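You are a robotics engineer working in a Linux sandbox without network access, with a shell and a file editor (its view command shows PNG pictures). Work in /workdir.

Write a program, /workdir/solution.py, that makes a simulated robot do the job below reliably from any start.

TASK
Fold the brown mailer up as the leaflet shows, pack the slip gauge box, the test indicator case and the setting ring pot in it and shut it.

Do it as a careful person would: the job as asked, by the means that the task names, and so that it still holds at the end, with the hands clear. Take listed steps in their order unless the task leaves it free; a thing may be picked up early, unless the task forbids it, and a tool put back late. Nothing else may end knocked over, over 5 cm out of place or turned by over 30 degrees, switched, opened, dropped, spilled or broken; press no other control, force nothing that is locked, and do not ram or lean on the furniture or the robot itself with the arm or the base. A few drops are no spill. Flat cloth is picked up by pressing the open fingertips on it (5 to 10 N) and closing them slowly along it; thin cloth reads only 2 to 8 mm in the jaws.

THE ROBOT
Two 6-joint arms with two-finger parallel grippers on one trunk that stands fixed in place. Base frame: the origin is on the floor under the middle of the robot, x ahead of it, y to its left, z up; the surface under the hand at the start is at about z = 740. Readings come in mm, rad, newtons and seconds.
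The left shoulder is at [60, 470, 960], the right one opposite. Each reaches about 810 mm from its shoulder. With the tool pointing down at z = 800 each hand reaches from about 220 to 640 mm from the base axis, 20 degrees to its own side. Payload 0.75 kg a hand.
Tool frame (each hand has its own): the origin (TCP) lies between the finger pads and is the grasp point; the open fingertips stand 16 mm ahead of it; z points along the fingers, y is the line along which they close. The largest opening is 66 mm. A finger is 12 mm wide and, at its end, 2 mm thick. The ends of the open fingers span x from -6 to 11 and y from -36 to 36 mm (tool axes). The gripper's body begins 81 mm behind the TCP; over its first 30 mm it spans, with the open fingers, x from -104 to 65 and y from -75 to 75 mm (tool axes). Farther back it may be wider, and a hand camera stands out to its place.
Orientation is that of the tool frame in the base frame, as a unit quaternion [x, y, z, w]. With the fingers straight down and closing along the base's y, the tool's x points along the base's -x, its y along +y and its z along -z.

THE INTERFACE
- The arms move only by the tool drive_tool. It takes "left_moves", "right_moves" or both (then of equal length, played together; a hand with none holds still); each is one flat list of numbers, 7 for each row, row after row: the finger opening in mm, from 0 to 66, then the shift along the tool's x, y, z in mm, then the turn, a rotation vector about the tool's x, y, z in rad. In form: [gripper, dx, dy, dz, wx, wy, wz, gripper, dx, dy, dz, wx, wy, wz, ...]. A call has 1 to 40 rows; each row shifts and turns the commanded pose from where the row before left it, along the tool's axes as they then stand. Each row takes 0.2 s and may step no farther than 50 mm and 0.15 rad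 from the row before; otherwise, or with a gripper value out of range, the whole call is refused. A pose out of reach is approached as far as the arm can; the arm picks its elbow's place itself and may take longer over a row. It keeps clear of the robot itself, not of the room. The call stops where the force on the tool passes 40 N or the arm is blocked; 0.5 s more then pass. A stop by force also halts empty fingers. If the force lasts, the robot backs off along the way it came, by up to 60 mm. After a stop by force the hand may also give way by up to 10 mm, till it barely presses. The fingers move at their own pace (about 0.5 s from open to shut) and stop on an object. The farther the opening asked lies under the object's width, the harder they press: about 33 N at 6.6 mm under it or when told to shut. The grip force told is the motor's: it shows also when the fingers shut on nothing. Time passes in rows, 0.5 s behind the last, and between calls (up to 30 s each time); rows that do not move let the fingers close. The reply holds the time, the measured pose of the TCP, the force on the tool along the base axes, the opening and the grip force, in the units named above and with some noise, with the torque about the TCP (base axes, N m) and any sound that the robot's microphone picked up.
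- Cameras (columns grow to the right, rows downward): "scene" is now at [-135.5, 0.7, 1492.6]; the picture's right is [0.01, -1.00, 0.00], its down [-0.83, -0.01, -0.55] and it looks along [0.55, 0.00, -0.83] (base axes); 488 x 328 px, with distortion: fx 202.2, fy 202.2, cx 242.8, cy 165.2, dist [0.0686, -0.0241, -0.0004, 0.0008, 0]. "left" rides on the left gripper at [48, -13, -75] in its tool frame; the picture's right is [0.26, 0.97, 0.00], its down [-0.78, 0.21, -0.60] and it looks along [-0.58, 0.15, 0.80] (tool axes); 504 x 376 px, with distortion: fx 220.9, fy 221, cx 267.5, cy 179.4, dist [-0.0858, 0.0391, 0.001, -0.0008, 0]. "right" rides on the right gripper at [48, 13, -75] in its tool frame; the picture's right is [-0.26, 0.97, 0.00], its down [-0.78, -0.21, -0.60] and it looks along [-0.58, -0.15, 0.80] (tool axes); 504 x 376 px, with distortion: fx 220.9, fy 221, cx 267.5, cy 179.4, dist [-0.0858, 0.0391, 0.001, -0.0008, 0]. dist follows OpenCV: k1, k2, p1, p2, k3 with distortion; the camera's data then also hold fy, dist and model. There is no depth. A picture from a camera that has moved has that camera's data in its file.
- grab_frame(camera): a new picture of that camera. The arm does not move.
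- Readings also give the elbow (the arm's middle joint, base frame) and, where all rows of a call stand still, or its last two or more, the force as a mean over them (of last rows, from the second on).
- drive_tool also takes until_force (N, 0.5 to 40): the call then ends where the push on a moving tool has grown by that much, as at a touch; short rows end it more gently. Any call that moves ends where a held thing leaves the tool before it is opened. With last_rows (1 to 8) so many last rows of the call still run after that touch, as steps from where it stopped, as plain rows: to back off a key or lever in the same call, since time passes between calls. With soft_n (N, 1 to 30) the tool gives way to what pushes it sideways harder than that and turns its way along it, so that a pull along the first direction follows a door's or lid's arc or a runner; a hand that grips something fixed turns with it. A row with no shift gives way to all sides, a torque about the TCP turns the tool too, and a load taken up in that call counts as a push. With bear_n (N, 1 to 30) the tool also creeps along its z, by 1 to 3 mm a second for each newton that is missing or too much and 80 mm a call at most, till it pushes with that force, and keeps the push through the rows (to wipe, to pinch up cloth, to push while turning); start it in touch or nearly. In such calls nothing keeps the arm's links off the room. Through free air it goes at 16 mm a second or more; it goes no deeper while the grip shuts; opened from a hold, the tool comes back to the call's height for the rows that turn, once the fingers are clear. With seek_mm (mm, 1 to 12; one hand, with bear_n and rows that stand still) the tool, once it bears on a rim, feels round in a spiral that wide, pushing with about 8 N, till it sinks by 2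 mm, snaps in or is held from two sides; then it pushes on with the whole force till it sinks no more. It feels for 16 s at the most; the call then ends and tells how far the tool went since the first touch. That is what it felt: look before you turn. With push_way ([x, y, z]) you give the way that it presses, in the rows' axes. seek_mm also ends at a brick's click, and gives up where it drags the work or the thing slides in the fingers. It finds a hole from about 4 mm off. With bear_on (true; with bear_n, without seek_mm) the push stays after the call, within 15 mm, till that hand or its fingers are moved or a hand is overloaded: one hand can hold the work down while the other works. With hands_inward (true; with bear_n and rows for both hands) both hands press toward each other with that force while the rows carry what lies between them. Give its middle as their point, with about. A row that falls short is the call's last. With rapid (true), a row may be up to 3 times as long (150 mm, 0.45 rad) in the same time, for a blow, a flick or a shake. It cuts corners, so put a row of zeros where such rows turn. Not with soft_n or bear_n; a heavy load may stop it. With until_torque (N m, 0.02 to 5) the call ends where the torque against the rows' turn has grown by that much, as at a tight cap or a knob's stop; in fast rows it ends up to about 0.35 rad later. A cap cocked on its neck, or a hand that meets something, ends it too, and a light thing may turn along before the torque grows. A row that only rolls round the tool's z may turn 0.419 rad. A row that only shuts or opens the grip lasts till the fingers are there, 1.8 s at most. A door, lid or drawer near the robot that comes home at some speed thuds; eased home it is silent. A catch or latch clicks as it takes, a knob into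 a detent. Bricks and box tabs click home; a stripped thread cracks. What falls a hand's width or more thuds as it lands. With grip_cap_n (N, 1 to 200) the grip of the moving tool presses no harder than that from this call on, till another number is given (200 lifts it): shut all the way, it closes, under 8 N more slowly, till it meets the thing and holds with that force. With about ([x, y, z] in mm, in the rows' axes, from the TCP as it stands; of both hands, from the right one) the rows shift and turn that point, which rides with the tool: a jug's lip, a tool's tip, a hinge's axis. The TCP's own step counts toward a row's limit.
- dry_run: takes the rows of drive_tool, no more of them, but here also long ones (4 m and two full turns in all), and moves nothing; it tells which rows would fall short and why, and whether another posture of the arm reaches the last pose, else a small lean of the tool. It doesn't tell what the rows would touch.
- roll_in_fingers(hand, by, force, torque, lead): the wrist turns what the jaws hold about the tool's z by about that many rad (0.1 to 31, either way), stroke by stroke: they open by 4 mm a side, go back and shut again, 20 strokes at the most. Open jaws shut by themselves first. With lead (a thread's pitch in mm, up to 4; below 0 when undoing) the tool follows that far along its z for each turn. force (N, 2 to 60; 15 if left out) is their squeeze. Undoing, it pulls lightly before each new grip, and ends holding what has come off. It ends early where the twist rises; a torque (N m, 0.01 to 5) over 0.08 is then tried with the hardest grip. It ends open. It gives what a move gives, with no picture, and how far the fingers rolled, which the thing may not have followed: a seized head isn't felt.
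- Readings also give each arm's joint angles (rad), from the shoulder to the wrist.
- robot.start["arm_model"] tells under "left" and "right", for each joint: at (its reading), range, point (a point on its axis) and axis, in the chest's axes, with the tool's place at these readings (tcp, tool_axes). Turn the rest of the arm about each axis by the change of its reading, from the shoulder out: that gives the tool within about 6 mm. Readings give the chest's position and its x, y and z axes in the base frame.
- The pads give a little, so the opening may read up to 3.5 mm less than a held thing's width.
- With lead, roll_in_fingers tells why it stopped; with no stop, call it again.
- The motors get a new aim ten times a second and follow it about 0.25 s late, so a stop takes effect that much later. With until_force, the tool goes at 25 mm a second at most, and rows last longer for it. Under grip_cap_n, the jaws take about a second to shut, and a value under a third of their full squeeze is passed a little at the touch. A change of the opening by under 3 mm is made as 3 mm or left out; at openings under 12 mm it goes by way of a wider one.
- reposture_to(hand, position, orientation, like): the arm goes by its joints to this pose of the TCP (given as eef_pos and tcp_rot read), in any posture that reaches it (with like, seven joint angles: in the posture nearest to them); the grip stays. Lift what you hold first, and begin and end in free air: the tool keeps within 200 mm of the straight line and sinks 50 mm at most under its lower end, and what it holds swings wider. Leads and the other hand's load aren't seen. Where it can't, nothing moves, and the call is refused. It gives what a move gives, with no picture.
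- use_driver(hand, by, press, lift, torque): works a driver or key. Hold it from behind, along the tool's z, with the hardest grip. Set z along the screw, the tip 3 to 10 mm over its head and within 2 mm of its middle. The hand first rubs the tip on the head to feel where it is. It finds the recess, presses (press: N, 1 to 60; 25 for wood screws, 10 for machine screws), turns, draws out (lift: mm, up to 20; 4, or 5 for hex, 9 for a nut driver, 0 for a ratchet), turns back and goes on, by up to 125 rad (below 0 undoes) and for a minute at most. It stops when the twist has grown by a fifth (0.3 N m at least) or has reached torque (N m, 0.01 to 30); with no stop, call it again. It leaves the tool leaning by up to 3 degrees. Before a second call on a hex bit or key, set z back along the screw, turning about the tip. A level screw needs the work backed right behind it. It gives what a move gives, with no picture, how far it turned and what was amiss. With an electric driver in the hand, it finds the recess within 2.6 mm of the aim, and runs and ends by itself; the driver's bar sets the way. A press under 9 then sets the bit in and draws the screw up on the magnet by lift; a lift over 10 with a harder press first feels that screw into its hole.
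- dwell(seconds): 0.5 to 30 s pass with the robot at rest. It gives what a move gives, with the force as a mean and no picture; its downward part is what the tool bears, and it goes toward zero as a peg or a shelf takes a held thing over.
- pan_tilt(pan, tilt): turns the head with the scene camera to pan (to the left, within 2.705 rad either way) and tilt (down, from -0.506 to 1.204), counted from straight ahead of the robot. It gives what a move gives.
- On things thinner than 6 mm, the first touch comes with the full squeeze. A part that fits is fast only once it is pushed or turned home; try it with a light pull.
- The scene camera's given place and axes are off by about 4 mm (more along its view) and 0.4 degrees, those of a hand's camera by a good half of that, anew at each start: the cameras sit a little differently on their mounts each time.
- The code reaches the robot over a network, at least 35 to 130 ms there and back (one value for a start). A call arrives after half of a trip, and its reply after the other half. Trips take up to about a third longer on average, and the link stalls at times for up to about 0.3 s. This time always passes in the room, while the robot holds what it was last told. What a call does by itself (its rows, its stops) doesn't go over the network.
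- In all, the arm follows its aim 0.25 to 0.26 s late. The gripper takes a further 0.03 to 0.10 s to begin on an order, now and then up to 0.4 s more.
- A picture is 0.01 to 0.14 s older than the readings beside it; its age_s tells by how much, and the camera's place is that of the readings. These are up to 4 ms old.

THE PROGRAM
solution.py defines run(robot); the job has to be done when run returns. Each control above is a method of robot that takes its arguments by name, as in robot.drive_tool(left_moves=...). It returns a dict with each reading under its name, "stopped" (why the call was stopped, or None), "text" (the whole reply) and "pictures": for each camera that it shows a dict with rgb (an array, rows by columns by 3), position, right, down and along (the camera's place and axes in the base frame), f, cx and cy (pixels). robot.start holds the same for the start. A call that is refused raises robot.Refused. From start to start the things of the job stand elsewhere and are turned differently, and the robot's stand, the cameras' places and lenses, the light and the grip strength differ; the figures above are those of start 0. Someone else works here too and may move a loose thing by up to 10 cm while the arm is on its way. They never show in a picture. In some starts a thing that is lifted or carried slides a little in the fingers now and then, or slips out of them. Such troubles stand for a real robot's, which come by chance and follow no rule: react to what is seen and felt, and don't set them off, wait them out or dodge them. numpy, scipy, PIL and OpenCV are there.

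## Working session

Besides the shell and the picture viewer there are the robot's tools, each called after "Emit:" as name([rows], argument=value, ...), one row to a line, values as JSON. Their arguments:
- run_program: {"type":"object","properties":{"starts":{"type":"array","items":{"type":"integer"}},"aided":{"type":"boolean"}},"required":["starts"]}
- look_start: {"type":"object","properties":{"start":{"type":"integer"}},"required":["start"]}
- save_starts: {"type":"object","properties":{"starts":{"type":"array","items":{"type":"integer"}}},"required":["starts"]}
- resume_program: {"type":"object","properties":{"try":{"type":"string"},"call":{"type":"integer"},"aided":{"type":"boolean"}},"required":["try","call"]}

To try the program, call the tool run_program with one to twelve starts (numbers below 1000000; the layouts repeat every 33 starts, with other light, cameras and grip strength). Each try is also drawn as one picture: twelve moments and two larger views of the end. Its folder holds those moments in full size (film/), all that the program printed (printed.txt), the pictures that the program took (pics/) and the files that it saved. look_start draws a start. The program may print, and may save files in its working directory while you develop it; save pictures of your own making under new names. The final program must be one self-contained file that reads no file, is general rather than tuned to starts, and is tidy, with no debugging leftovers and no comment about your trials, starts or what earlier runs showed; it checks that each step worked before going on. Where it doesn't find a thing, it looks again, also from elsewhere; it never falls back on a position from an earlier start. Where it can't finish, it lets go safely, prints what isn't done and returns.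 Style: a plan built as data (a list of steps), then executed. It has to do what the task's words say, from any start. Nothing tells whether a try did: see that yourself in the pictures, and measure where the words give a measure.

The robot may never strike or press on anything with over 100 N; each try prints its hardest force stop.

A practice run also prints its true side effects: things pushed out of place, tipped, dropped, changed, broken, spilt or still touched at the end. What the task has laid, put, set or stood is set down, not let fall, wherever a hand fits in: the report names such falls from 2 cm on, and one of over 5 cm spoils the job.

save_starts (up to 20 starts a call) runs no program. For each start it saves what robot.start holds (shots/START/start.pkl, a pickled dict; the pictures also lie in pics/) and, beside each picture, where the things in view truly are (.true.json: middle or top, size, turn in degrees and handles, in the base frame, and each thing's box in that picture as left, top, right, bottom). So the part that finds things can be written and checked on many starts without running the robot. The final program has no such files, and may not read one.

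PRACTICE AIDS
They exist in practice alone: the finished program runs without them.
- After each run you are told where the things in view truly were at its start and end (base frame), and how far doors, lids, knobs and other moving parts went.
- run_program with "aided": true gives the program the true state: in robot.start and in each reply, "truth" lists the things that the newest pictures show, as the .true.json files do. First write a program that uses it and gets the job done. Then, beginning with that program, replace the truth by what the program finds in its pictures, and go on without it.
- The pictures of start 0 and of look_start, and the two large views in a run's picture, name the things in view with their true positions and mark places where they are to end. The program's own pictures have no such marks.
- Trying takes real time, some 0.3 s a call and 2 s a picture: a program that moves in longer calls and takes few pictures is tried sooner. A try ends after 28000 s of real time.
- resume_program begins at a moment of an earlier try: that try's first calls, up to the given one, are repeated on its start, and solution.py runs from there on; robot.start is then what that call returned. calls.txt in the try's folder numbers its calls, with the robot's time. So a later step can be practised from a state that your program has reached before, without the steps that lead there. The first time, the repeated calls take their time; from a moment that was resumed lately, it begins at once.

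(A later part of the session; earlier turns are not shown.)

```bash
cd /workdir; cat src/p3*.py src/p4*.py
```

```text
# -------------------------------------------------------------------------------------- the mailer

CARD = 3.0
SIDES = {-1: 'left', 1: 'right'}
Panel = namedtuple('Panel', 'parent point axis outline')


def mailer_panels():
    """The flat blank: each panel with its parent, its crease and its outline."""
    def across(parent, y, half):
        return Panel(parent, vec(0, y, CARD / 2), X * np.sign(y),
                     vec(*half, *((-u, v) for u, v in half[::-1] if u)))

    def along(parent, side, x, outline):
        return Panel(parent, vec(side * x, 0, CARD / 2), -side * Y, vec(*outline) * (side, 1))

    panels = {
        'base': across(None, 1, [(98, -56.5), (98, 56.5)]),
        'front': across('base', -56.5, [(0, -98.6), (7.6, -101.4), (11.3, -109.6), (95, -109.6),
                                        (95, -56.5)]),
        'back': across('base', 56.5, [(95, 56.5), (95, 109.5)]),
        'lid': across('back', 109.5, [(87, 109.5), (87, 219)]),
        'tuck': across('lid', 219, [(82, 219), (82, 246), (80, 253), (76, 259), (70, 263.2),
                                    (63, 265.2)])}
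    ear = vec((95, 59.3), (146.7, 63), (146.7, 92), (123, 105.2), (95, 107.7))
    wing = [(87, 112.7), (99, 116.2), (106, 122), (114, 130.6), (122, 142.6), (130.6, 158.6),
            (130.6, 196.9), (87, 212.4)]
    inner = [(158.2, 53.5), (208.6, 50.5), (208.6, 40), (211.2, 39), (211.2, 20), (208.6, 19)]
    for s, side in SIDES.items():
        panels.update({
            f'{side} front ear': along('front', s, 95, ear * (1, -1)),
            f'{side} back ear': along('back', s, 95, ear),
            f'{side} wing': along('lid', s, 87, wing),
            f'{side} outer': along('base', s, 98.3, [(98.3, -56.5), (151.3, -56.5), (151.3, 56.5),
                                                     (98.3, 56.5)]),
            f'{side} top': along(f'{side} outer', s, 151.3, [(151.3, -54), (158.2, -54), (158.2, 54),
                                                             (151.3, 54)]),
            f'{side} inner': along(f'{side} top', s, 158.2, inner + [(u, -v) for u, v in inner[::-1]])})
    return panels


PANELS = mailer_panels()
CREASES = list(PANELS)[1:]


def named(side, *parts):
    return [f'{SIDES[side]} {part}' for part in parts]


def folded(angles, place=np.eye(4)):
    """Each panel's frame (in which it has the flat blank's coordinates) at given crease angles."""
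    frames = {'base': place}
    for name in CREASES:
        parent, point, axis, _ = PANELS[name]
        angle = angles.get(name, 0)
        frames[name] = frames[parent] @ hinged(point, axis, angle) if angle else frames[parent]
    return frames


def card_distance(frames, points):
    distances = []
    for name, frame in frames.items():
        p, outline = apply(inverse(frame), points), PANELS[name].outline
        distances.append(norm(p - np.clip(p, (*outline.min(0), 0), (*outline.max(0), CARD))))
    return np.min(distances, 0)


def carries(crease, panel):
    """Whether a panel turns with a crease."""
    return panel == crease or panel != 'base' and carries(crease, PANELS[panel].parent)


def rim_points():
    """Points along all outlines: the number of the panel, the place and the outward direction."""
    rows = []
    loops = [(i, panel.outline, 1) for i, panel in enumerate(PANELS.values())]
    for i, loop, sense in loops + [(0, slot, -1) for slot in SLOTS]:
        sense *= np.sign(cv2.contourArea(np.float32(loop), True))
        for a, b in zip(loop, np.roll(loop, -1, 0)):
            count, (dx, dy) = max(1, round(norm(b - a) / 6)), sense * unit(b - a)
            rows += [(i, *a + (b - a) * (k + 0.5) / count, CARD / 2, dy, -dx, 0) for k in range(count)]
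    rows = vec(*rows)
    return rows[:, 0].astype(int), rows[:, 1:4], rows[:, 4:]


def panel_map():
    """The flat blank as a picture of panel numbers, two pixels to the mm."""
    numbers = np.full((1120, 1120), -1, np.int16)
    for i, loop in [*enumerate(panel.outline for panel in PANELS.values()), *((-1, s) for s in SLOTS)]:
        cv2.fillPoly(numbers, [np.int32(np.round((loop + 280) * 2))], i)
    return numbers


SLOTS = [vec((-2.6, -11.7), (2.6, -11.7), (2.6, 11.7), (-2.6, 11.7)) + (x, y)
         for x in (-91.3, 91.3) for y in (-30, 30)]
RIM_PANELS, RIM_POINTS, RIM_NORMALS = rim_points()
PANEL_MAP = panel_map()
PANEL_DEPTH = ndimage.distance_transform_edt(ndimage.binary_closing(PANEL_MAP >= 0, iterations=8)) / 2
CARRIED = np.array([[carries(crease, panel) for panel in PANELS] for crease in CREASES])


def inside_blank(points):
    """How far points lie inside the rim of the flat blank."""
    return ndimage.map_coordinates(PANEL_DEPTH, (points[:, 1::-1].T + 280) * 2, order=0)


def meetings(frames, eye, points):
    """For each panel and point, the share of the way from the eye at which the panel is met."""
    T = vec(*map(inverse, frames.values()))
    start, rays = (T[:, :3, :3] @ eye + T[:, :3, 3])[..., None], T[:, :3, :3] @ (points - eye).T
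    shares = []
    for height in (0, CARD):
        share = (height - start[:, 2]) / (rays[:, 2] + 1e-9)
        u, v = (np.clip((start[:, i] + share * rays[:, i] + 280.25) * 2, 0, 1119).astype(int)
                for i in (0, 1))
        met = (PANEL_MAP[v, u] == np.arange(len(T))[:, None]) & (share > 0)
        shares.append(np.where(met, share, np.inf))
    return np.minimum(*shares)


# ---------------------------------------------------------------------------------------- pictures

def soft(value, low, high):
    return np.clip((value - low) / (high - low), 0, 1)


def moved_by(T, change):
    """A pose shifted and turned about its own origin, both along the base's axes."""
    return pose((twist(change[3:]) @ T)[:3, :3], T[:3, 3] + change[:3])


def bench_grid(middle, half, step):
    x, y = np.mgrid[-half:half + 1e-6:step, -half:half + 1e-6:step]
    return np.stack([middle[0] + x, middle[1] + y, np.full(x.shape, BENCH)], -1)


def paint(grid, outline, value, image):
    """Fills an outline on the bench in an image that belongs to a grid."""
    cells = (outline[:, 1::-1] - grid[0, 0, 1::-1]) / (grid[1, 0, 0] - grid[0, 0, 0])
    return cv2.fillPoly(image, [np.int32(cells * 16)], value, shift=4)


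class View:
    """A picture without its distortion, its camera's pose, and how unsure that is (mm, degrees)."""

    def __init__(self, picture, camera, slack):
        self.camera, self.slack = camera, np.repeat([slack[0], np.radians(slack[1])], 3)
        self.lens = vec((picture['f'], 0, picture['cx'] - 0.5), (0, picture['fy'], picture['cy'] - 0.5),
                        (0, 0, 1))
        plain = cv2.undistort(np.float32(picture['rgb']), self.lens, vec(*picture['dist']))
        red, green, blue = cv2.split(cv2.GaussianBlur(plain, (0, 0), 0.6) + 8)
        self.light, self.tint = (red + green + blue) / 3, red - blue
        self.warmth, self.greenness = np.log(red / blue), np.log(green ** 2 / red / blue)
        self.known = np.float32(plain.any(2))
        tan = soft(self.warmth, 0.14, 0.24) * soft(abs(self.greenness - 0.1), 0.26, 0.18)
        other = np.maximum.reduce([soft(-self.warmth, 0.14, 0.24), soft(self.warmth, 0.24, 0.34),
                                   soft(self.light / np.percentile(self.light, 80), 0.64, 0.84)])
        self.card = np.float32(tan - (1 - tan) * other)     # 0 on the dark grey of the robot

    @property
    def eye(self):
        return self.camera[:3, 3]

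    def pixels(self, points):
        seen = (points - self.eye) @ self.camera[:3, :3] @ self.lens.T
        return seen[..., :2] / np.maximum(seen[..., 2:], 10)

    def sample(self, image, points):
        """The values of an image at a two-dimensional array of points."""
        return cv2.remap(image, np.float32(self.pixels(points)), None, cv2.INTER_LINEAR)

    def hide(self, points, margin):
        """Takes what lies behind a convex body for unknown."""
        hull = cv2.convexHull(np.int32(np.clip(self.pixels(points), -3000, 3000)))
        cv2.fillConvexPoly(self.known, hull, 0)
        cv2.polylines(self.known, [hull], True, 0, 2 * margin)
        self.card *= self.known

    def shadow(self, points):
        """The points of the bench that lie behind given ones."""
        return self.eye + (points - self.eye) * (self.eye[2] - BENCH) / (self.eye[2] - points[..., 2:])

    def ground(self):
        """For each pixel, the point of the bench's plane that it shows."""
        v, u = np.indices(self.card.shape)
        rays = np.dstack([u, v, np.ones_like(u)]) @ np.linalg.inv(self.lens).T @ self.camera[:3, :3].T
        return self.eye + rays * (BENCH - self.eye[2]) / np.minimum(rays[..., 2:], -0.05)

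    def outline(self, points):
        """The outline on the bench of what a convex body covers."""
        return cv2.convexHull(np.float32(self.shadow(points)[:, :2]))[:, 0]

    def seek(self, evidence, shapes_at, guess, distance, yaws, step):
        """The place near a guess at which shapes on the bench agree best with evidence, and how well."""
        stamps = {yaw: shapes_at(on_bench(*guess[:2], yaw)) for yaw in yaws}
        size = max(norm(shape[:, :2] - guess[:2]).max() for shapes in stamps.values() for shape, _ in shapes)
        size, distance = step * np.ceil(size / step), step * np.ceil(distance / step)
        seen = self.sample(np.float32(evidence * self.known), bench_grid(guess, size + distance, step))
        grid, best = bench_grid(guess, size, step), (None, -np.inf)
        for yaw, shapes in stamps.items():
            stamp = np.zeros(grid.shape[:2], np.float32)
            for shape, value in shapes:
                paint(grid, shape, value, stamp)
            scores = cv2.matchTemplate(seen, stamp, cv2.TM_CCORR) / np.abs(stamp).sum()
            if scores.max() > best[1]:
                cell = vec(*np.unravel_index(scores.argmax(), scores.shape))
                best = vec(*guess[:2] + cell * step - distance, yaw), scores.max()
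        return best

    def rim(self, frames):
        """The rim points in sight: which, where, the way across the rim, and whether card is behind."""
        T = vec(*frames.values())[RIM_PANELS]
        points = np.einsum('nij,nj->ni', T[:, :3, :3], RIM_POINTS) + T[:, :3, 3]
        outward, face = np.einsum('nij,nj->ni', T[:, :3, :3], RIM_NORMALS), T[:, :3, 2]
        sight = self.eye - points
        face = -face * np.sign((sight * face).sum(1) * (sight * outward).sum(1))[:, None]
        points += face * CARD / 2
        across = unit(np.cross(sight, np.cross(face, outward)))
        across *= np.sign((across * (outward + face)).sum(1))[:, None]
        depth = (points - self.eye) @ self.camera[:3, 2]
        across *= depth[:, None] / self.lens[0, 0]
        u, v = self.pixels(points).T
        chosen = np.flatnonzero((depth > 40) & (abs(u - self.card.shape[1] / 2) < self.card.shape[1] / 2 + 20)
                                & (abs(v - self.card.shape[0] / 2) < self.card.shape[0] / 2 + 20))
        points, across = points[chosen], across[chosen]
        beside = meetings(frames, self.eye, points + 2 * across).min(0)
        free = np.isinf(beside) | ((beside - 1) * norm(sight[chosen]) > 8)
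        free &= (1 - meetings(frames, self.eye, points).min(0)) * norm(sight[chosen]) < 6
        return chosen[free], points[free], across[free], np.isfinite(beside[free])

    def profiles(self, points, across, backed, reach):
        """Pixel offsets across the rim, and for each point how much each looks like the rim."""
        steps = np.arange(-reach - 2, reach + 2.1, 0.5)
        probes = points[:, None] + steps[:, None] * across[:, None]
        card, tint, light = (self.sample(image, probes) for image in (self.card, self.tint, self.light))
        inside, outside, level = card[:, :-8] > 0.3, card[:, 8:], light[:, 4:-4] + 20
        bare = np.where(inside & (outside < -0.3), tint[:, 3:-5] - tint[:, 5:-3], 0)
        on_card = np.where(inside & (outside > 0.3), abs(light[:, 3:-5] - light[:, 5:-3]), 0)
        seen = (np.abs(card[:, len(steps) // 2 + np.r_[-4, 4]]) > 0.3).all(1)
        return steps[4:-4], np.maximum(np.where(backed[:, None], on_card, bare), 0) / level, seen

    def misses(self, frames, reach):
        """The rim points that are found, with the way across and how many pixels off they lie."""
        chosen, points, across, backed = self.rim(frames)
        if not len(chosen):
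            return chosen, points, across, np.zeros(0), 0
        steps, strength, seen = self.profiles(points, across, backed, reach)
        best = (strength * np.exp(-0.5 * (steps / reach) ** 2)).argmax(1)
        weights = strength ** 2 * (abs(steps - steps[best, None]) <= 1.5)
        found = (strength[np.arange(len(best)), best] > 0.04) & (~backed | (reach <= 4))
        misses = weights[found] @ steps / weights[found].sum(1)
        share = (abs(misses[~backed[found]]) < 1.5).sum() / max(1, (seen & ~backed | found & ~backed).sum())
        return chosen[found], points[found], across[found], misses, share


Fit = namedtuple('Fit', 'place angles cameras spread information shares count')


def fit_rim(views, place, angles, spread, reaches):
    """Fits the mailer's place and creases, and the cameras, to the rim in the pictures.

    spread tells how unsure x, y, yaw and each crease are beforehand.
    """
    given = [view.camera for view in views]
    start = np.r_[place, [angles.get(name, 0) for name in CREASES], np.zeros(6 * len(views))]
    prior = np.diag(np.concatenate([np.maximum(spread, 1e-3), *(view.slack for view in views)]) ** -2.0)
    state, size = start.copy(), 3 + len(CREASES)
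    for reach in reaches:
        frames = folded(dict(zip(CREASES, state[3:])), on_bench(*state[:3]))
        axes = vec(UP, *(frames[name][:3, :3] @ PANELS[name].axis for name in CREASES)) * np.radians(1)
        pivots = vec(frames['base'][:3, 3], *(apply(frames[name], PANELS[name].point) for name in CREASES))
        slopes, misses, shares = [], [], []
        for i, view in enumerate(views):
            own = slice(size + 6 * i, size + 6 * i + 6)
            view.camera = moved_by(given[i], state[own])
            chosen, points, across, miss, share = view.misses(frames, reach)
            per_mm = across / (across ** 2).sum(1, keepdims=True)
            slope = np.zeros((len(chosen), len(state)))
            slope[:, :2] = per_mm[:, :2]
            slope[:, 2:size] = np.einsum('nki,ni->nk', np.cross(axes, points[:, None] - pivots), per_mm)
            slope[:, 3:size] *= CARRIED.T[RIM_PANELS[chosen]]
            slope[:, own] = -np.c_[per_mm, np.cross(points - view.eye, per_mm)]
            slopes, misses, shares = slopes + [slope], misses + [miss], shares + [share]
        slope, miss, change = np.vstack(slopes), np.concatenate(misses), np.zeros(len(state))
        for tolerance in np.geomspace(reach, max(0.7, reach / 5), 6):
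            weighted = slope.T / (1 + ((miss - slope @ change) / tolerance) ** 2) / max(1.5, reach / 2) ** 2
            information = weighted @ slope
            change = np.linalg.solve(information + prior, weighted @ miss - prior @ (state - start))
        state = state + change
    cameras = []
    for view, camera, change in zip(views, given, state[size:].reshape(-1, 6)):
        view.camera = camera
        cameras.append(moved_by(camera, change))
    return Fit(state[:3], dict(zip(CREASES, state[3:])), cameras,
               np.sqrt(np.diag(np.linalg.inv(information + prior)))[:size], information, shares, len(miss))


def outlines(frames):
    return [apply(frame, np.c_[PANELS[name].outline, np.full(len(PANELS[name].outline), CARD / 2)])
            for name, frame in frames.items()]


def seek_mailer(view, angles, guess, distance, yaws):
    def shapes_at(place):
        return [(view.shadow(outline), 1) for outline in outlines(folded(angles, place))]
    return view.seek(view.card, shapes_at, guess, distance, yaws, 5)


def block(size, grown=0, base=0):
    """Points on the edges of a box with rounded corners: length, width, height and corner radius."""
    length, width, height, radius = size
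    turns = np.arange(0, 360, 90)[:, None] + np.linspace(0, 90, 4)
    radius = max(radius, -grown)
    middles = vec((1, 1), (-1, 1), (-1, -1), (1, -1))[:, None] * (length / 2 - radius, width / 2 - radius)
    ring = (middles + (radius + grown) * np.stack([cos(turns), sin(turns)], -1)).reshape(-1, 2)
    return np.vstack([np.c_[ring, np.full(len(ring), z)] for z in (base, base + height)])


def seek_block(view, evidence, size, base, guess, distance, yaws):
    """The place of a block that stands out from what is round it, and how clearly it does."""
    def shapes_at(place):
        return [(view.outline(apply(place, block(size, grown * min(size[:2]), base))), value)
                for grown, value in ((0.14, -1), (0, 1), (-0.18, 0.15))]
    place, _ = view.seek(evidence, shapes_at, guess, distance, yaws, min(size[:2]) / 20)
    near = np.arange(-6, 7, 1.5) if len(yaws) > 1 else [0]
    return view.seek(evidence, shapes_at, place, 12, place[2] + vec(*near), min(size[:2]) / 60)


def off_bench(view):
    """1 where the picture shows something that is neither bench nor card, else -1."""
    blue = view.light * np.exp(-view.warmth / 2)
    bright = soft(blue / np.median(blue[view.warmth < -0.4]), 0.8, 0.9)
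    bench = soft(-view.warmth, 0.12, 0.2) * np.maximum(bright, soft(-view.warmth, 0.4, 0.5))
    return 1 - 2 * np.maximum(bench, view.card)


def camera_of(picture):
    axes = np.column_stack([picture[name] for name in ('right', 'down', 'along')])
    return pose(Rotation.from_matrix(axes).as_matrix(), picture['position'])


def cover(views, frames):
    """How much more card than other things the mailer would cover in the pictures, in square mm."""
    total, shapes = 0, outlines(frames)
    for view in views:
        mask = np.zeros(view.card.shape, np.float32)
        for shape in shapes:
            cv2.fillPoly(mask, [np.int32(np.clip(view.pixels(shape), -2000, 2000) * 16)], 1, shift=4)
        total += np.vdot(mask, view.card) * norm(view.eye - frames['base'][:3, 3]) / view.lens[0, 0]
    return total
```

```bash
cd /workdir; cat src/p5*.py src/p8*.py src/d_dev.py
```

```text
# ---------------------------------------------------------------------------- what the robot knows

TRAY = (260, 140, 14, 12)
TRAY_FLOOR = 4
LEAFLET_WIDTH, LEAFLET_HEIGHT = 420, 270
FINGER_HULL = vec(*((x, y, z) for xs, ys, z in (((-2, 8), (0, 2), 16), ((-22, 17), (0, 22), -32),
                                                ((-31, 21), (0, 27), -55)) for x in xs for y in ys))
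MAP = bench_grid((500, 0), 900, 4)
# Each: the swing from the shoulder's line, the tool's dip and roll, and the camera's distance.
SURVEY_VIEWS = ((0, 75, 0, 340), (-40, 60, -70, 330), (0, 88, -130, 300), (40, 60, -30, 330),
                (40, 75, 70, 280), (0, 88, 130, 300), (-40, 55, 60, 330), (-60, 65, 0, 300))
LOOK_VIEWS = ((-20, 62, 0, 330), (10, 75, 0, 350), (-40, 65, 0, 300))
ARM_SPREAD = np.r_[np.radians([0.8, 0.5, 0.5, 2.3, 1.6, 2.8]), np.full(3, 1.8), np.radians(np.full(3, 0.25))]
Sighting = namedtuple('Sighting', 'arm joints round camera weights')


def viewpoint(arm, target, swing, dip, roll, distance):
    """A pose from which the hand's camera sees a point past the fingers, or None."""
    way = target - arm.shoulder
    for less in range(0, 50, 5):
        T = aim(ZERO, np.degrees(np.arctan2(way[1], way[0])) + swing * arm.side * (1 - less / 60),
                dip - less, roll * arm.side)
        ray = T[:3, :3] @ unit(vec(-0.245, 0.06 * arm.side, 0.966))
        T = shifted(T, target - distance * ray - apply(T, arm.lens_mount[:3, 3]))
        q = arm.solve(T)
        if arm.margin(q) > 0.1 and q[2] > 0.75 and T[2, 3] > BENCH + 110 and q[4] > 0.25:
            return T
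    return None


def on_map(image, points):
    cells = (points[..., :2] - MAP[0, 0, :2]) / 4
    return ndimage.map_coordinates(image, np.moveaxis(cells, -1, 0), order=1, mode='nearest')


def distance_map(taken):
    return 4 * (ndimage.distance_transform_edt(~taken) - ndimage.distance_transform_edt(taken))


def footprint(shapes):
    image = np.zeros(MAP.shape[:2], np.uint8)
    for shape in shapes:
        paint(MAP, shape, 1, image)
    return image > 0


class Job:
    """The robot with what it knows of the bench and the things on it."""

    def __init__(self, robot):
        self.rig = Rig(robot)
        self.left, self.right = self.arms = self.rig.arms
        self.angles = dict.fromkeys(CREASES, 0.0)
        self.creased = set()            # the creases that have been worked on
        self.head_error = np.zeros(6)
        self.sightings, self.rounds = [], []
        self.leaflet = self.tray = self.tray_home = self.tray_away = self.flat_site = None
        self.clutter = self.support = None      # maps of the distance from things and from the bench's edge
        self.notes = set()              # what was felt or heard to be done
        self.attempt = 0

    @property
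    def place(self):
        return place_of(self.rig.frame)

    @place.setter
    def place(self, place):
        self.rig.frame = on_bench(*place)

    def local(self, T):
        return inverse(self.rig.frame) @ T

    def frames(self, **angles):
        return folded({**self.angles, **angles})

    def mailer_distance(self, points):
        return card_distance(folded(self.angles, self.rig.frame), points)

    def leaflet_distance(self, points):
        p = apply(inverse(on_bench(*self.leaflet)), points)
        p[..., 0] -= 0.2 * np.clip(p[..., 2], 0, LEAFLET_HEIGHT)
        return norm(p - np.clip(p, (0, -LEAFLET_WIDTH / 2, 0), (200, LEAFLET_WIDTH / 2, LEAFLET_HEIGHT)))

    def depth(self, y):
        """How far ahead the leaflet's foot is at a given y."""
        return self.leaflet[0] - (y - self.leaflet[1]) * np.tan(np.radians(self.leaflet[2]))

    def view(self, arm=None):
        """A new picture from a hand's camera, or else from the head's."""
        name = arm.name if arm else 'scene'
        picture = self.rig.call('grab_frame', camera=name)['pictures'][name]
        if not arm:
            return View(picture, moved_by(camera_of(picture), self.head_error), (2, 0.2))
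        joints = arm.solve(camera_of(picture) @ inverse(arm.lens_mount), arm.q)
        joints = arm.reading() if joints is None else joints
        hand = arm.forward(joints + arm.offsets)
        view = View(picture, hand @ arm.lens_mount @ arm.mount_error, (0.8, 0.2))
        view.joints = joints
        for k in (-1, 1):
            view.hide(apply(hand, (FINGER_HULL + Y * arm.width / 2) * (1, k, 1)), 5)
        return view

    def survey(self):
        """Finds the blank, the tray, the leaflet and the free part of the bench from the head."""
        for arm in self.arms:
            arm.jump(arm.solve(aim((330, 560 * arm.side, 1020), 15 * arm.side, 85)))
        pan, tilt = ((0, 0.88), (-0.2, 0.98), (0.2, 0.8))[self.attempt % 3]
        self.rig.call('pan_tilt', pan=pan, tilt=tilt)
        self.rig.wait(1)
        view = self.view()
        place, _ = seek_mailer(view, {}, vec(420, -150), 350, range(-180, 180, 6))
        blank = fit_rim([view], place, {}, np.r_[20, 20, 10, np.zeros(len(CREASES))], (4, 3, 2, 2))
        blue = view.sample(np.float32(view.warmth < -0.4), MAP) > 0.5
        surface = MAP[ndimage.binary_opening(blue, np.ones((3, 3)), iterations=8)]
        self.support = distance_map(~footprint([cv2.convexHull(np.float32(surface[:, :2]))[:, 0]]))
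        other = off_bench(view)
        tray, clearness = seek_block(view, other * (on_map(self.support, view.ground()) > 0), TRAY, 0,
                                     vec(400, 150), 260, range(0, 180, 8))
        DEV.say('survey', tray, '%.2f' % clearness, DEV.truth.get('outgoing tray', {}).get('centre'), loud=True)  #dev
        if blank.shares[0] < 0.6 or clearness < 0.5:
            raise Setback('the blank or the tray is not in sight')

        def foot(place):
            strip = vec((0, -1, 0), (1, -1, 0), (1, 1, 0), (0, 1, 0))
            return [(apply(place, strip * (60, LEAFLET_WIDTH / 2 + 25, 0) - 30 * X), -1),
                    (apply(place, strip * (30, LEAFLET_WIDTH / 2, 0)), 1)]
        bright = view.light > np.percentile(view.light, 70)
        self.leaflet, _ = view.seek(np.where(bright, other, -1), foot, vec(620, -100), 280, range(-30, 31, 2), 5)
        loose = footprint([*outlines(folded({}, on_bench(*blank.place))),
                           view.outline(apply(on_bench(*tray), block(TRAY)))])
        glare = bright & (view.warmth < 0.05)
        things = (view.sample(np.float32(other * ~glare), MAP) > 0) & (self.support > 45)
        things = ndimage.binary_opening(things & (distance_map(loose) > 16), np.ones((3, 2)))
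        things |= self.leaflet_distance(MAP) == 0
        self.clutter = distance_map(np.maximum.accumulate(things))
        self.place, self.tray, self.tray_home = blank.place, tray, tray
        self.flat_site, self.tray_away = flat_site(self), tray_parking(self)
        self.rig.obstacles = [self.mailer_distance, self.leaflet_distance]

    def calibrate(self):
        """Shows the flat blank to both hands' cameras from many sides, and sets the arms right by it."""
        found = []
        for arm in self.arms:
            for option in SURVEY_VIEWS:
                T = viewpoint(arm, apply(self.rig.frame, 30 * Y), *option)
                try:
                    if T is None:
                        continue
                    arm.travel(self.local(T), 66)
                except Setback:
                    continue
                self.rig.wait(0.5)
                view = self.view(arm)
                view.slack = np.repeat([15, 0.045], 3)
                fit = fit_rim([view], self.place, {}, np.zeros(3 + len(CREASES)), (28, 20, 14, 9, 6, 4, 3, 3))
                if fit.shares[0] > 0.55 and fit.count > 70:
                    noise = np.linalg.inv(fit.information[-6:, -6:]) / 4 + np.diag(np.repeat([0.3, 0.0014], 3) ** 2)
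                    weights = np.linalg.cholesky(np.linalg.inv(noise)).T
                    found.append(Sighting(arm, view.joints, len(self.rounds), fit.cameras[0], weights))
                DEV.say('cal', arm.name, option, '%.2f' % fit.shares[0], fit.count)  #dev
            self.withdraw(arm)
        if len(found) < 7:
            raise Setback('the blank is hardly seen from the hands')
        self.sightings += found
        self.rounds.append(self.place)
        self.adjust()
        view = self.view()
        view.camera, view.slack = moved_by(view.camera, -self.head_error), np.repeat([6, 0.008], 3)
        better = fit_rim([view], self.place, {}, np.zeros(3 + len(CREASES)), (6, 4, 3, 2, 2)).cameras[0]
        self.head_error = np.r_[(better - view.camera)[:3, 3], turn_of(better @ inverse(view.camera))]

    def adjust(self):
        """Finds the joint offsets and camera mounts that agree best with all sightings."""
        spread = np.r_[ARM_SPREAD, ARM_SPREAD, np.tile([10, 10, 1], len(self.rounds))]

        def errors(guess):
            values = guess * spread
            for arm, own in zip(self.arms, values[:24].reshape(2, 12)):
                arm.offsets, arm.mount_error = own[:6], twist(own[9:], own[6:9])
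            places = self.rounds + values[24:].reshape(-1, 3)
            self.place, result = places[-1], [guess]
            for arm, joints, index, seen, weights in self.sightings:
                camera = (on_bench(*self.rounds[index]) @ inverse(on_bench(*places[index]))
                          @ arm.forward(joints + arm.offsets) @ arm.lens_mount @ arm.mount_error)
                result.append(weights @ np.r_[(camera - seen)[:3, 3], turn_of(camera @ inverse(seen))])
            return np.concatenate(result)
        plain = optimize.least_squares(errors, np.zeros(len(spread)), method='lm', max_nfev=150).x
        errors(optimize.least_squares(errors, plain, loss='soft_l1', f_scale=2, max_nfev=6).x)
        DEV.say('adjust', 'n %d rms %.2f' % (len(self.sightings), errors(plain)[len(spread):].std()), *(np.degrees(a.offsets) for a in self.arms), self.place - place_of(DEV.place()), loud=True)  #dev

    def withdraw(self, arm, variant=0):
        """Takes a hand to where its camera sees the mailer from its own side."""
        target = apply(self.rig.frame, (0, 20, 30))
        poses = (viewpoint(arm, point, *option) for option in LOOK_VIEWS[variant:] + LOOK_VIEWS[:variant]
                 for point in (target, (target + vec(400, 100 * arm.side, 770)) / 2))
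        T = next((T for T in poses if T is not None and T[1, 3] * arm.side > -130),
                 aim((330, 250 * arm.side, 1000), -40 * arm.side, 70))
        arm.travel(self.local(T), 66)
        if arm.adrift:
            arm.jump(arm.q + arm.offsets)

    def stand_aside(self, arm):
        arm.travel(self.local(aim((330, 560 * arm.side, 1020), 15 * arm.side, 85)), 66)

    def look(self, creases=()):
        """Finds the mailer's place and crease angles anew; the given creases may be at any angle."""
        self.creased.update(creases)
        for variant in range(len(LOOK_VIEWS)):
            for arm in sorted(self.arms, key=lambda arm: -(self.rig.frame @ arm.goal)[2, 3]):
                self.withdraw(arm, variant)
            self.rig.wait(0.5)
            views = [self.view(), *map(self.view, self.arms)]
            if self.track(views, creases):
                return views
        raise Setback('the mailer cannot be made out')

    def track(self, views, creases):
        DEV.before(self, views, creases, 'look')  #dev
        spread = np.r_[10, 10, 3, [5 if name in self.creased else 0.3 for name in CREASES]]
        fit = fit_rim(views, self.place, self.angles, spread, (12, 8, 5, 3, 3))
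        self.place = fit.place
        DEV.after(self, fit)  #dev
        return True

    def glance(self, arm, **angles):
        """Makes sure from close by that the mailer still lies where it did."""
        view = self.view(arm)
        DEV.glance(self, view, angles)  #dev


# ---------------------------------------------------------------------------------------- the plan

# What is done, how it is told that it is done, the creases that it may turn, the steps that must
# still hold when it is tried, and how often it may be tried.
Step = namedtuple('Step', 'title act done creases needs tries', defaults=((), (), 4))


def placing(title, site):
    return Step(title, lambda job: carry(job, site), lambda job: near(job.place, site(job), 45, 10), ['front'])


FOR_WALLS = placing('turn the box to face the robot', wall_site)
FOR_PACKING = Step('bring the box to the middle', lambda job: carry(job, packing_site),
                   lambda job: near(job.place, packing_site(job), 16, 5) or job.angles['lid'] > 25)
FLAT = Step('slide the blank between the hands', drag_blank,
            lambda job: near(job.place, job.flat_site, 14, 5), tries=8)


def ears(s):
    creases = named(s, 'front ear', 'back ear')
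    return Step(f'fold the {SIDES[s]} ears in', lambda job: fold_ears(job, s),
                lambda job: min(job.angles[name] for name in creases) > 78, ['front', 'back', *creases], [FOR_WALLS])


def wall(s):
    return Step(f'roll the {SIDES[s]} wall and lock it', lambda job: roll_wall(job, s),
                lambda job: f'{SIDES[s]} wall' in job.notes,
                ['front', 'back', *named(s, 'outer', 'top', 'inner')], [FOR_WALLS, ears(s)], 3)


def packing(item):
    return Step(f'pack the {item.name}', lambda job: pack(job, item), lambda job: item.name in job.notes,
                needs=[FOR_PACKING])


LID_PARTS = ['lid', 'tuck', 'left wing', 'right wing']
WINGS = Step('fold the wings in and lower the lid', fold_wings,
             lambda job: job.angles['lid'] > 30 and min(job.angles['left wing'], job.angles['right wing']) > 76,
             LID_PARTS, [FOR_PACKING], 2)
PLAN = [
    Step('find the things', Job.survey, lambda job: job.tray is not None),
    Step('get to know the arms', Job.calibrate, lambda job: len(job.rounds) > 0),
    Step('slide the tray aside', park_tray,
         lambda job: near(job.tray, job.tray_away, 20, 20)),
    FLAT,
    Step('get to know the arms at the site', Job.calibrate, lambda job: len(job.rounds) > 1),
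    Step('break the front and back creases', open_up,
         lambda job: job.angles['front'] > 28 and job.angles['back'] > 14, ['front', 'back', 'lid'], tries=3),
    Step('stand the back wall up', raise_back, lambda job: job.angles['back'] > 80, ['back', 'lid'], tries=2),
    FOR_WALLS,
    ears(-1),
    ears(1),
    wall(1),
    wall(-1),
    FOR_PACKING,
    *map(packing, ITEMS),
    Step('crease the tuck flap', fold_tuck, lambda job: job.angles['tuck'] > 38, ['lid', 'tuck'], [FOR_PACKING]),
    WINGS,
    Step('shut the lid', shut_lid, lambda job: job.angles['lid'] > 84, LID_PARTS, [FOR_PACKING, WINGS]),
    Step("clear the tray's place", push_box, lambda job: in_trays_way(job) < 5),
    Step('slide the tray back', return_tray, lambda job: near(job.tray, job.tray_home, 20, 10)),
]


class Unfinished(Exception):
    """A step has failed as often as it may."""


def back_off(job):
    """Takes the load off both hands, opens them a little and draws them back."""
    for arm in job.arms:
        try:
            arm.rest()
            arm.move(arm.goal, grip=min(66, arm.width + 14 * (arm.width > 0.7)), settle=3)
            way = unit(np.maximum(-arm.goal[:3, 2], (-1, -1, 0.3)))
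            if apply(arm.goal, TIP)[2] < 170:
                arm.move(shifted(arm.goal, 60 * way), step=15)
        except Setback as setback:
            print(f'backing off: {setback}')


def carry_out(job, step):
    for attempt in range(step.tries):
        if step.done(job):
            return
        for needed in step.needs:
            carry_out(job, needed)
        DEV.begin(job, step, attempt)  #dev
        job.attempt = attempt
        try:
            step.act(job)
        except Setback as setback:
            print(f'{step.title}: {setback}')
            DEV.trouble(job)  #dev
            back_off(job)
        if job.rounds:
            job.look(step.creases)
    if not step.done(job):
        raise Unfinished(step.title)


def run(robot):
    job = Job(robot)
    for index, step in enumerate(PLAN):
        if DEV.skip(job, index): continue  #dev
        try:
            carry_out(job, step)
        except (Setback, Unfinished) as trouble:
            back_off(job)
            print(f'Stopped ({trouble}). Not done: ' + '; '.join(step.title for step in PLAN[index:]))
            return
    print('The mailer is folded, packed and shut.')


import pickle, time, traceback, base64, zlib
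np.set_printoptions(precision=1, suppress=True, linewidth=200)
TRUE = {'front': 'front wall', 'back': 'back wall', 'lid': 'lid', 'tuck': 'tuck flap'}
for _s in ('left', 'right'):
    TRUE.update({f'{_s} {a}': f'{_s} {b}' for a, b in (('front ear', 'front ear'), ('back ear', 'back ear'), ('wing', 'lid wing'), ('outer', 'outer wall'), ('top', 'wall top'), ('inner', 'inner wall'))})
SHORT = {k: ''.join(w[0] for w in k.split()) if ' ' in k else k[0].upper() for k in TRUE}


class Dev:
    def __init__(s):
        s.n = 0; s.log = []; s.pics = []; s.truth = {}; s.fresh = []; s.t0 = time.time(); s.snaps = []; s.stamp = {}; s.lines = []; s.looks = []; s.bias = np.zeros(3); s.index = 0; s.items = []

    def note(s, r):
        if r.get('truth'):
            s.fresh = [t['name'].replace('brown mailer ', '') for t in r['truth']]
            for n, t in zip(s.fresh, r['truth']): s.truth[n] = t; s.stamp[n] = s.n

    def say(s, *a, loud=False):
        s.lines.append((loud, f'{s.n} ' + ' '.join(map(str, a))))

    def called(s, rig, name, k, r):
        s.n += 1; s.note(r); s.rig = rig
        s.log.append((s.n, name, k, {a: b for a, b in r.items() if a != 'pictures'}, time.time() - s.t0, time.process_time()))
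        if name == 'grab_frame' and 'pictures' in r:
            s.pics.append(dict(r['pictures'][k['camera']], cam=k['camera'], n=s.n, tag=s.tag, truth=dict(s.truth), fresh=list(s.fresh), stamp=dict(s.stamp)))
    tag = ''

    def place(s):
        t = s.truth.get('brown mailer'); return on_bench(*t['centre'][:2], t['yaw']) if t else s.rig.frame

    def angles(s, fresh=False):
        return {k: s.truth[n]['now'] for k, n in TRUE.items() if n in s.truth and (not fresh or n in s.fresh)}

    def st(s, tag, arm, tip=TIP):
        B = arm.rig.frame; P = inverse(B) @ on_bench(*place_of(s.place()) + s.bias); snd = [l for l in arm.rig.reply['text'].split('\n') if 'heard' in l]
        F = B[:3, :3].T @ vec(*arm.rig.reply[arm.name + '_wrist_force']); f = lambda v: ','.join('%.0f' % x for x in v)
        s.say(f" {tag} {arm.name[0]} {f(apply(arm.at, tip))} e{f(apply(arm.at, tip) - apply(arm.goal, tip))} F{f(F)} g{arm.width} box{f(place_of(P))} t{s.truth.get('brown mailer', {}).get('tilt')}", s.brief(s.angles(True)), *snd)

    def brief(s, A): return ' '.join(f'{SHORT[k]}={v:.0f}' for k, v in A.items() if abs(v) > 1.5)

    def state(s, job):
        d = {k: v for k, v in vars(job).items() if k not in ('rig', 'left', 'right', 'arms', 'sightings', 'clutter', 'support')}
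        return pickle.dumps(dict(job=d, frame=job.rig.frame, bias=s.bias, index=s.index, n=s.n, truth=s.truth,
            maps=[None if m is None else zlib.compress(np.packbits(m <= 0).tobytes()) for m in (job.clutter, job.support)],
            arms=[{k: v for k, v in vars(a).items() if k != 'rig'} for a in job.arms]))

    def restore(s, job, blob):
        d = pickle.loads(blob); vars(job).update(d['job']); job.rig.frame = d['frame']; s.bias = d['bias']; s.index = d['index']; s.n = d['n']; s.truth = dict(d['truth'], **s.truth)
        for a, v in zip(job.arms, d['arms']): vars(a).update(v)
        job.clutter, job.support = (distance_map(np.unpackbits(np.frombuffer(zlib.decompress(m), np.uint8))[:MAP.shape[0] * MAP.shape[1]].reshape(MAP.shape[:2]) > 0) for m in d['maps'])
        job.rig.obstacles = [job.mailer_distance, job.leaflet_distance]

    def begin(s, job, step, attempt):
        s.tag = step.title[:22]; s.say('==', step.title, attempt or '', 't=%.0f' % job.rig.reply['time_s'], loud=True); s.snaps.append((s.n, step.title, s.state(job)))

    def skip(s, job, index):
        if index == 0:
            s.note(job.rig.robot.start); s.rig = job.rig
            if RESUME: s.restore(job, zlib.decompress(base64.b64decode(RESUME)))
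        if index < s.index or index >= STOP: return True
        s.index = index

    def trouble(s, job):
        for a in job.arms: s.st('trouble', a)
        job.view(); job.view(job.left); job.view(job.right)

    def record(s, job, views, creases, kind):
        s.looks.append(dict(kind=kind, n=s.n, tag=s.tag, pics=list(range(len(s.pics) - len(views), len(s.pics))), cameras=[v.camera for v in views], slack=[v.slack for v in views],
            known=[zlib.compress(np.packbits(v.known > 0).tobytes()) for v in views], place=job.place, angles=dict(job.angles), creases=list(creases), creased=set(job.creased), notes=set(job.notes),
            true=(place_of(s.place()) + s.bias, s.angles()), truth=dict(s.truth), stamp=dict(s.stamp)))

    def before(s, job, views, creases, kind):
        if not job.creased and len(s.looks) == 0 and not RESUME: s.bias = job.place - place_of(s.place())
        s.record(job, views, creases, kind)
        if kind == 'look' and CHEAT: job.place = place_of(s.place()) + s.bias; job.angles.update(s.angles())

    def after(s, job, fit):
        T = s.angles(); e = job.place - place_of(s.place()) - s.bias; e[2] = wrap(e[2])
        s.say('look', job.place, 'err', e, np.round(fit.shares, 2) * 100, s.brief(T), '| err', ' '.join(f'{SHORT[k]}={fit.angles[k] - v:.0f}' for k, v in T.items() if abs(fit.angles[k] - v) > 3), loud=True)

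    def glance(s, job, view, angles):
        s.record(job, [view], [], 'glance')

    def save(s):
        pickle.dump(dict(log=s.log, pics=s.pics, snaps=s.snaps, lines=s.lines, looks=s.looks, items=s.items), open('log.pkl', 'wb'))


DEV = Dev(); RESUME = None; STOP = 99; CHEAT = True
_print = print


def print(*a):
    DEV.say('!!', *a, loud=True)


_run = run


def run(robot):
    try: _run(robot)
    except Exception: DEV.say(traceback.format_exc(), loud=True)
    finally:
        DEV.say('real %.0f s, cpu %.0f s, pics %d' % (time.time() - DEV.t0, time.process_time(), len(DEV.pics)), loud=True); DEV.save()
```

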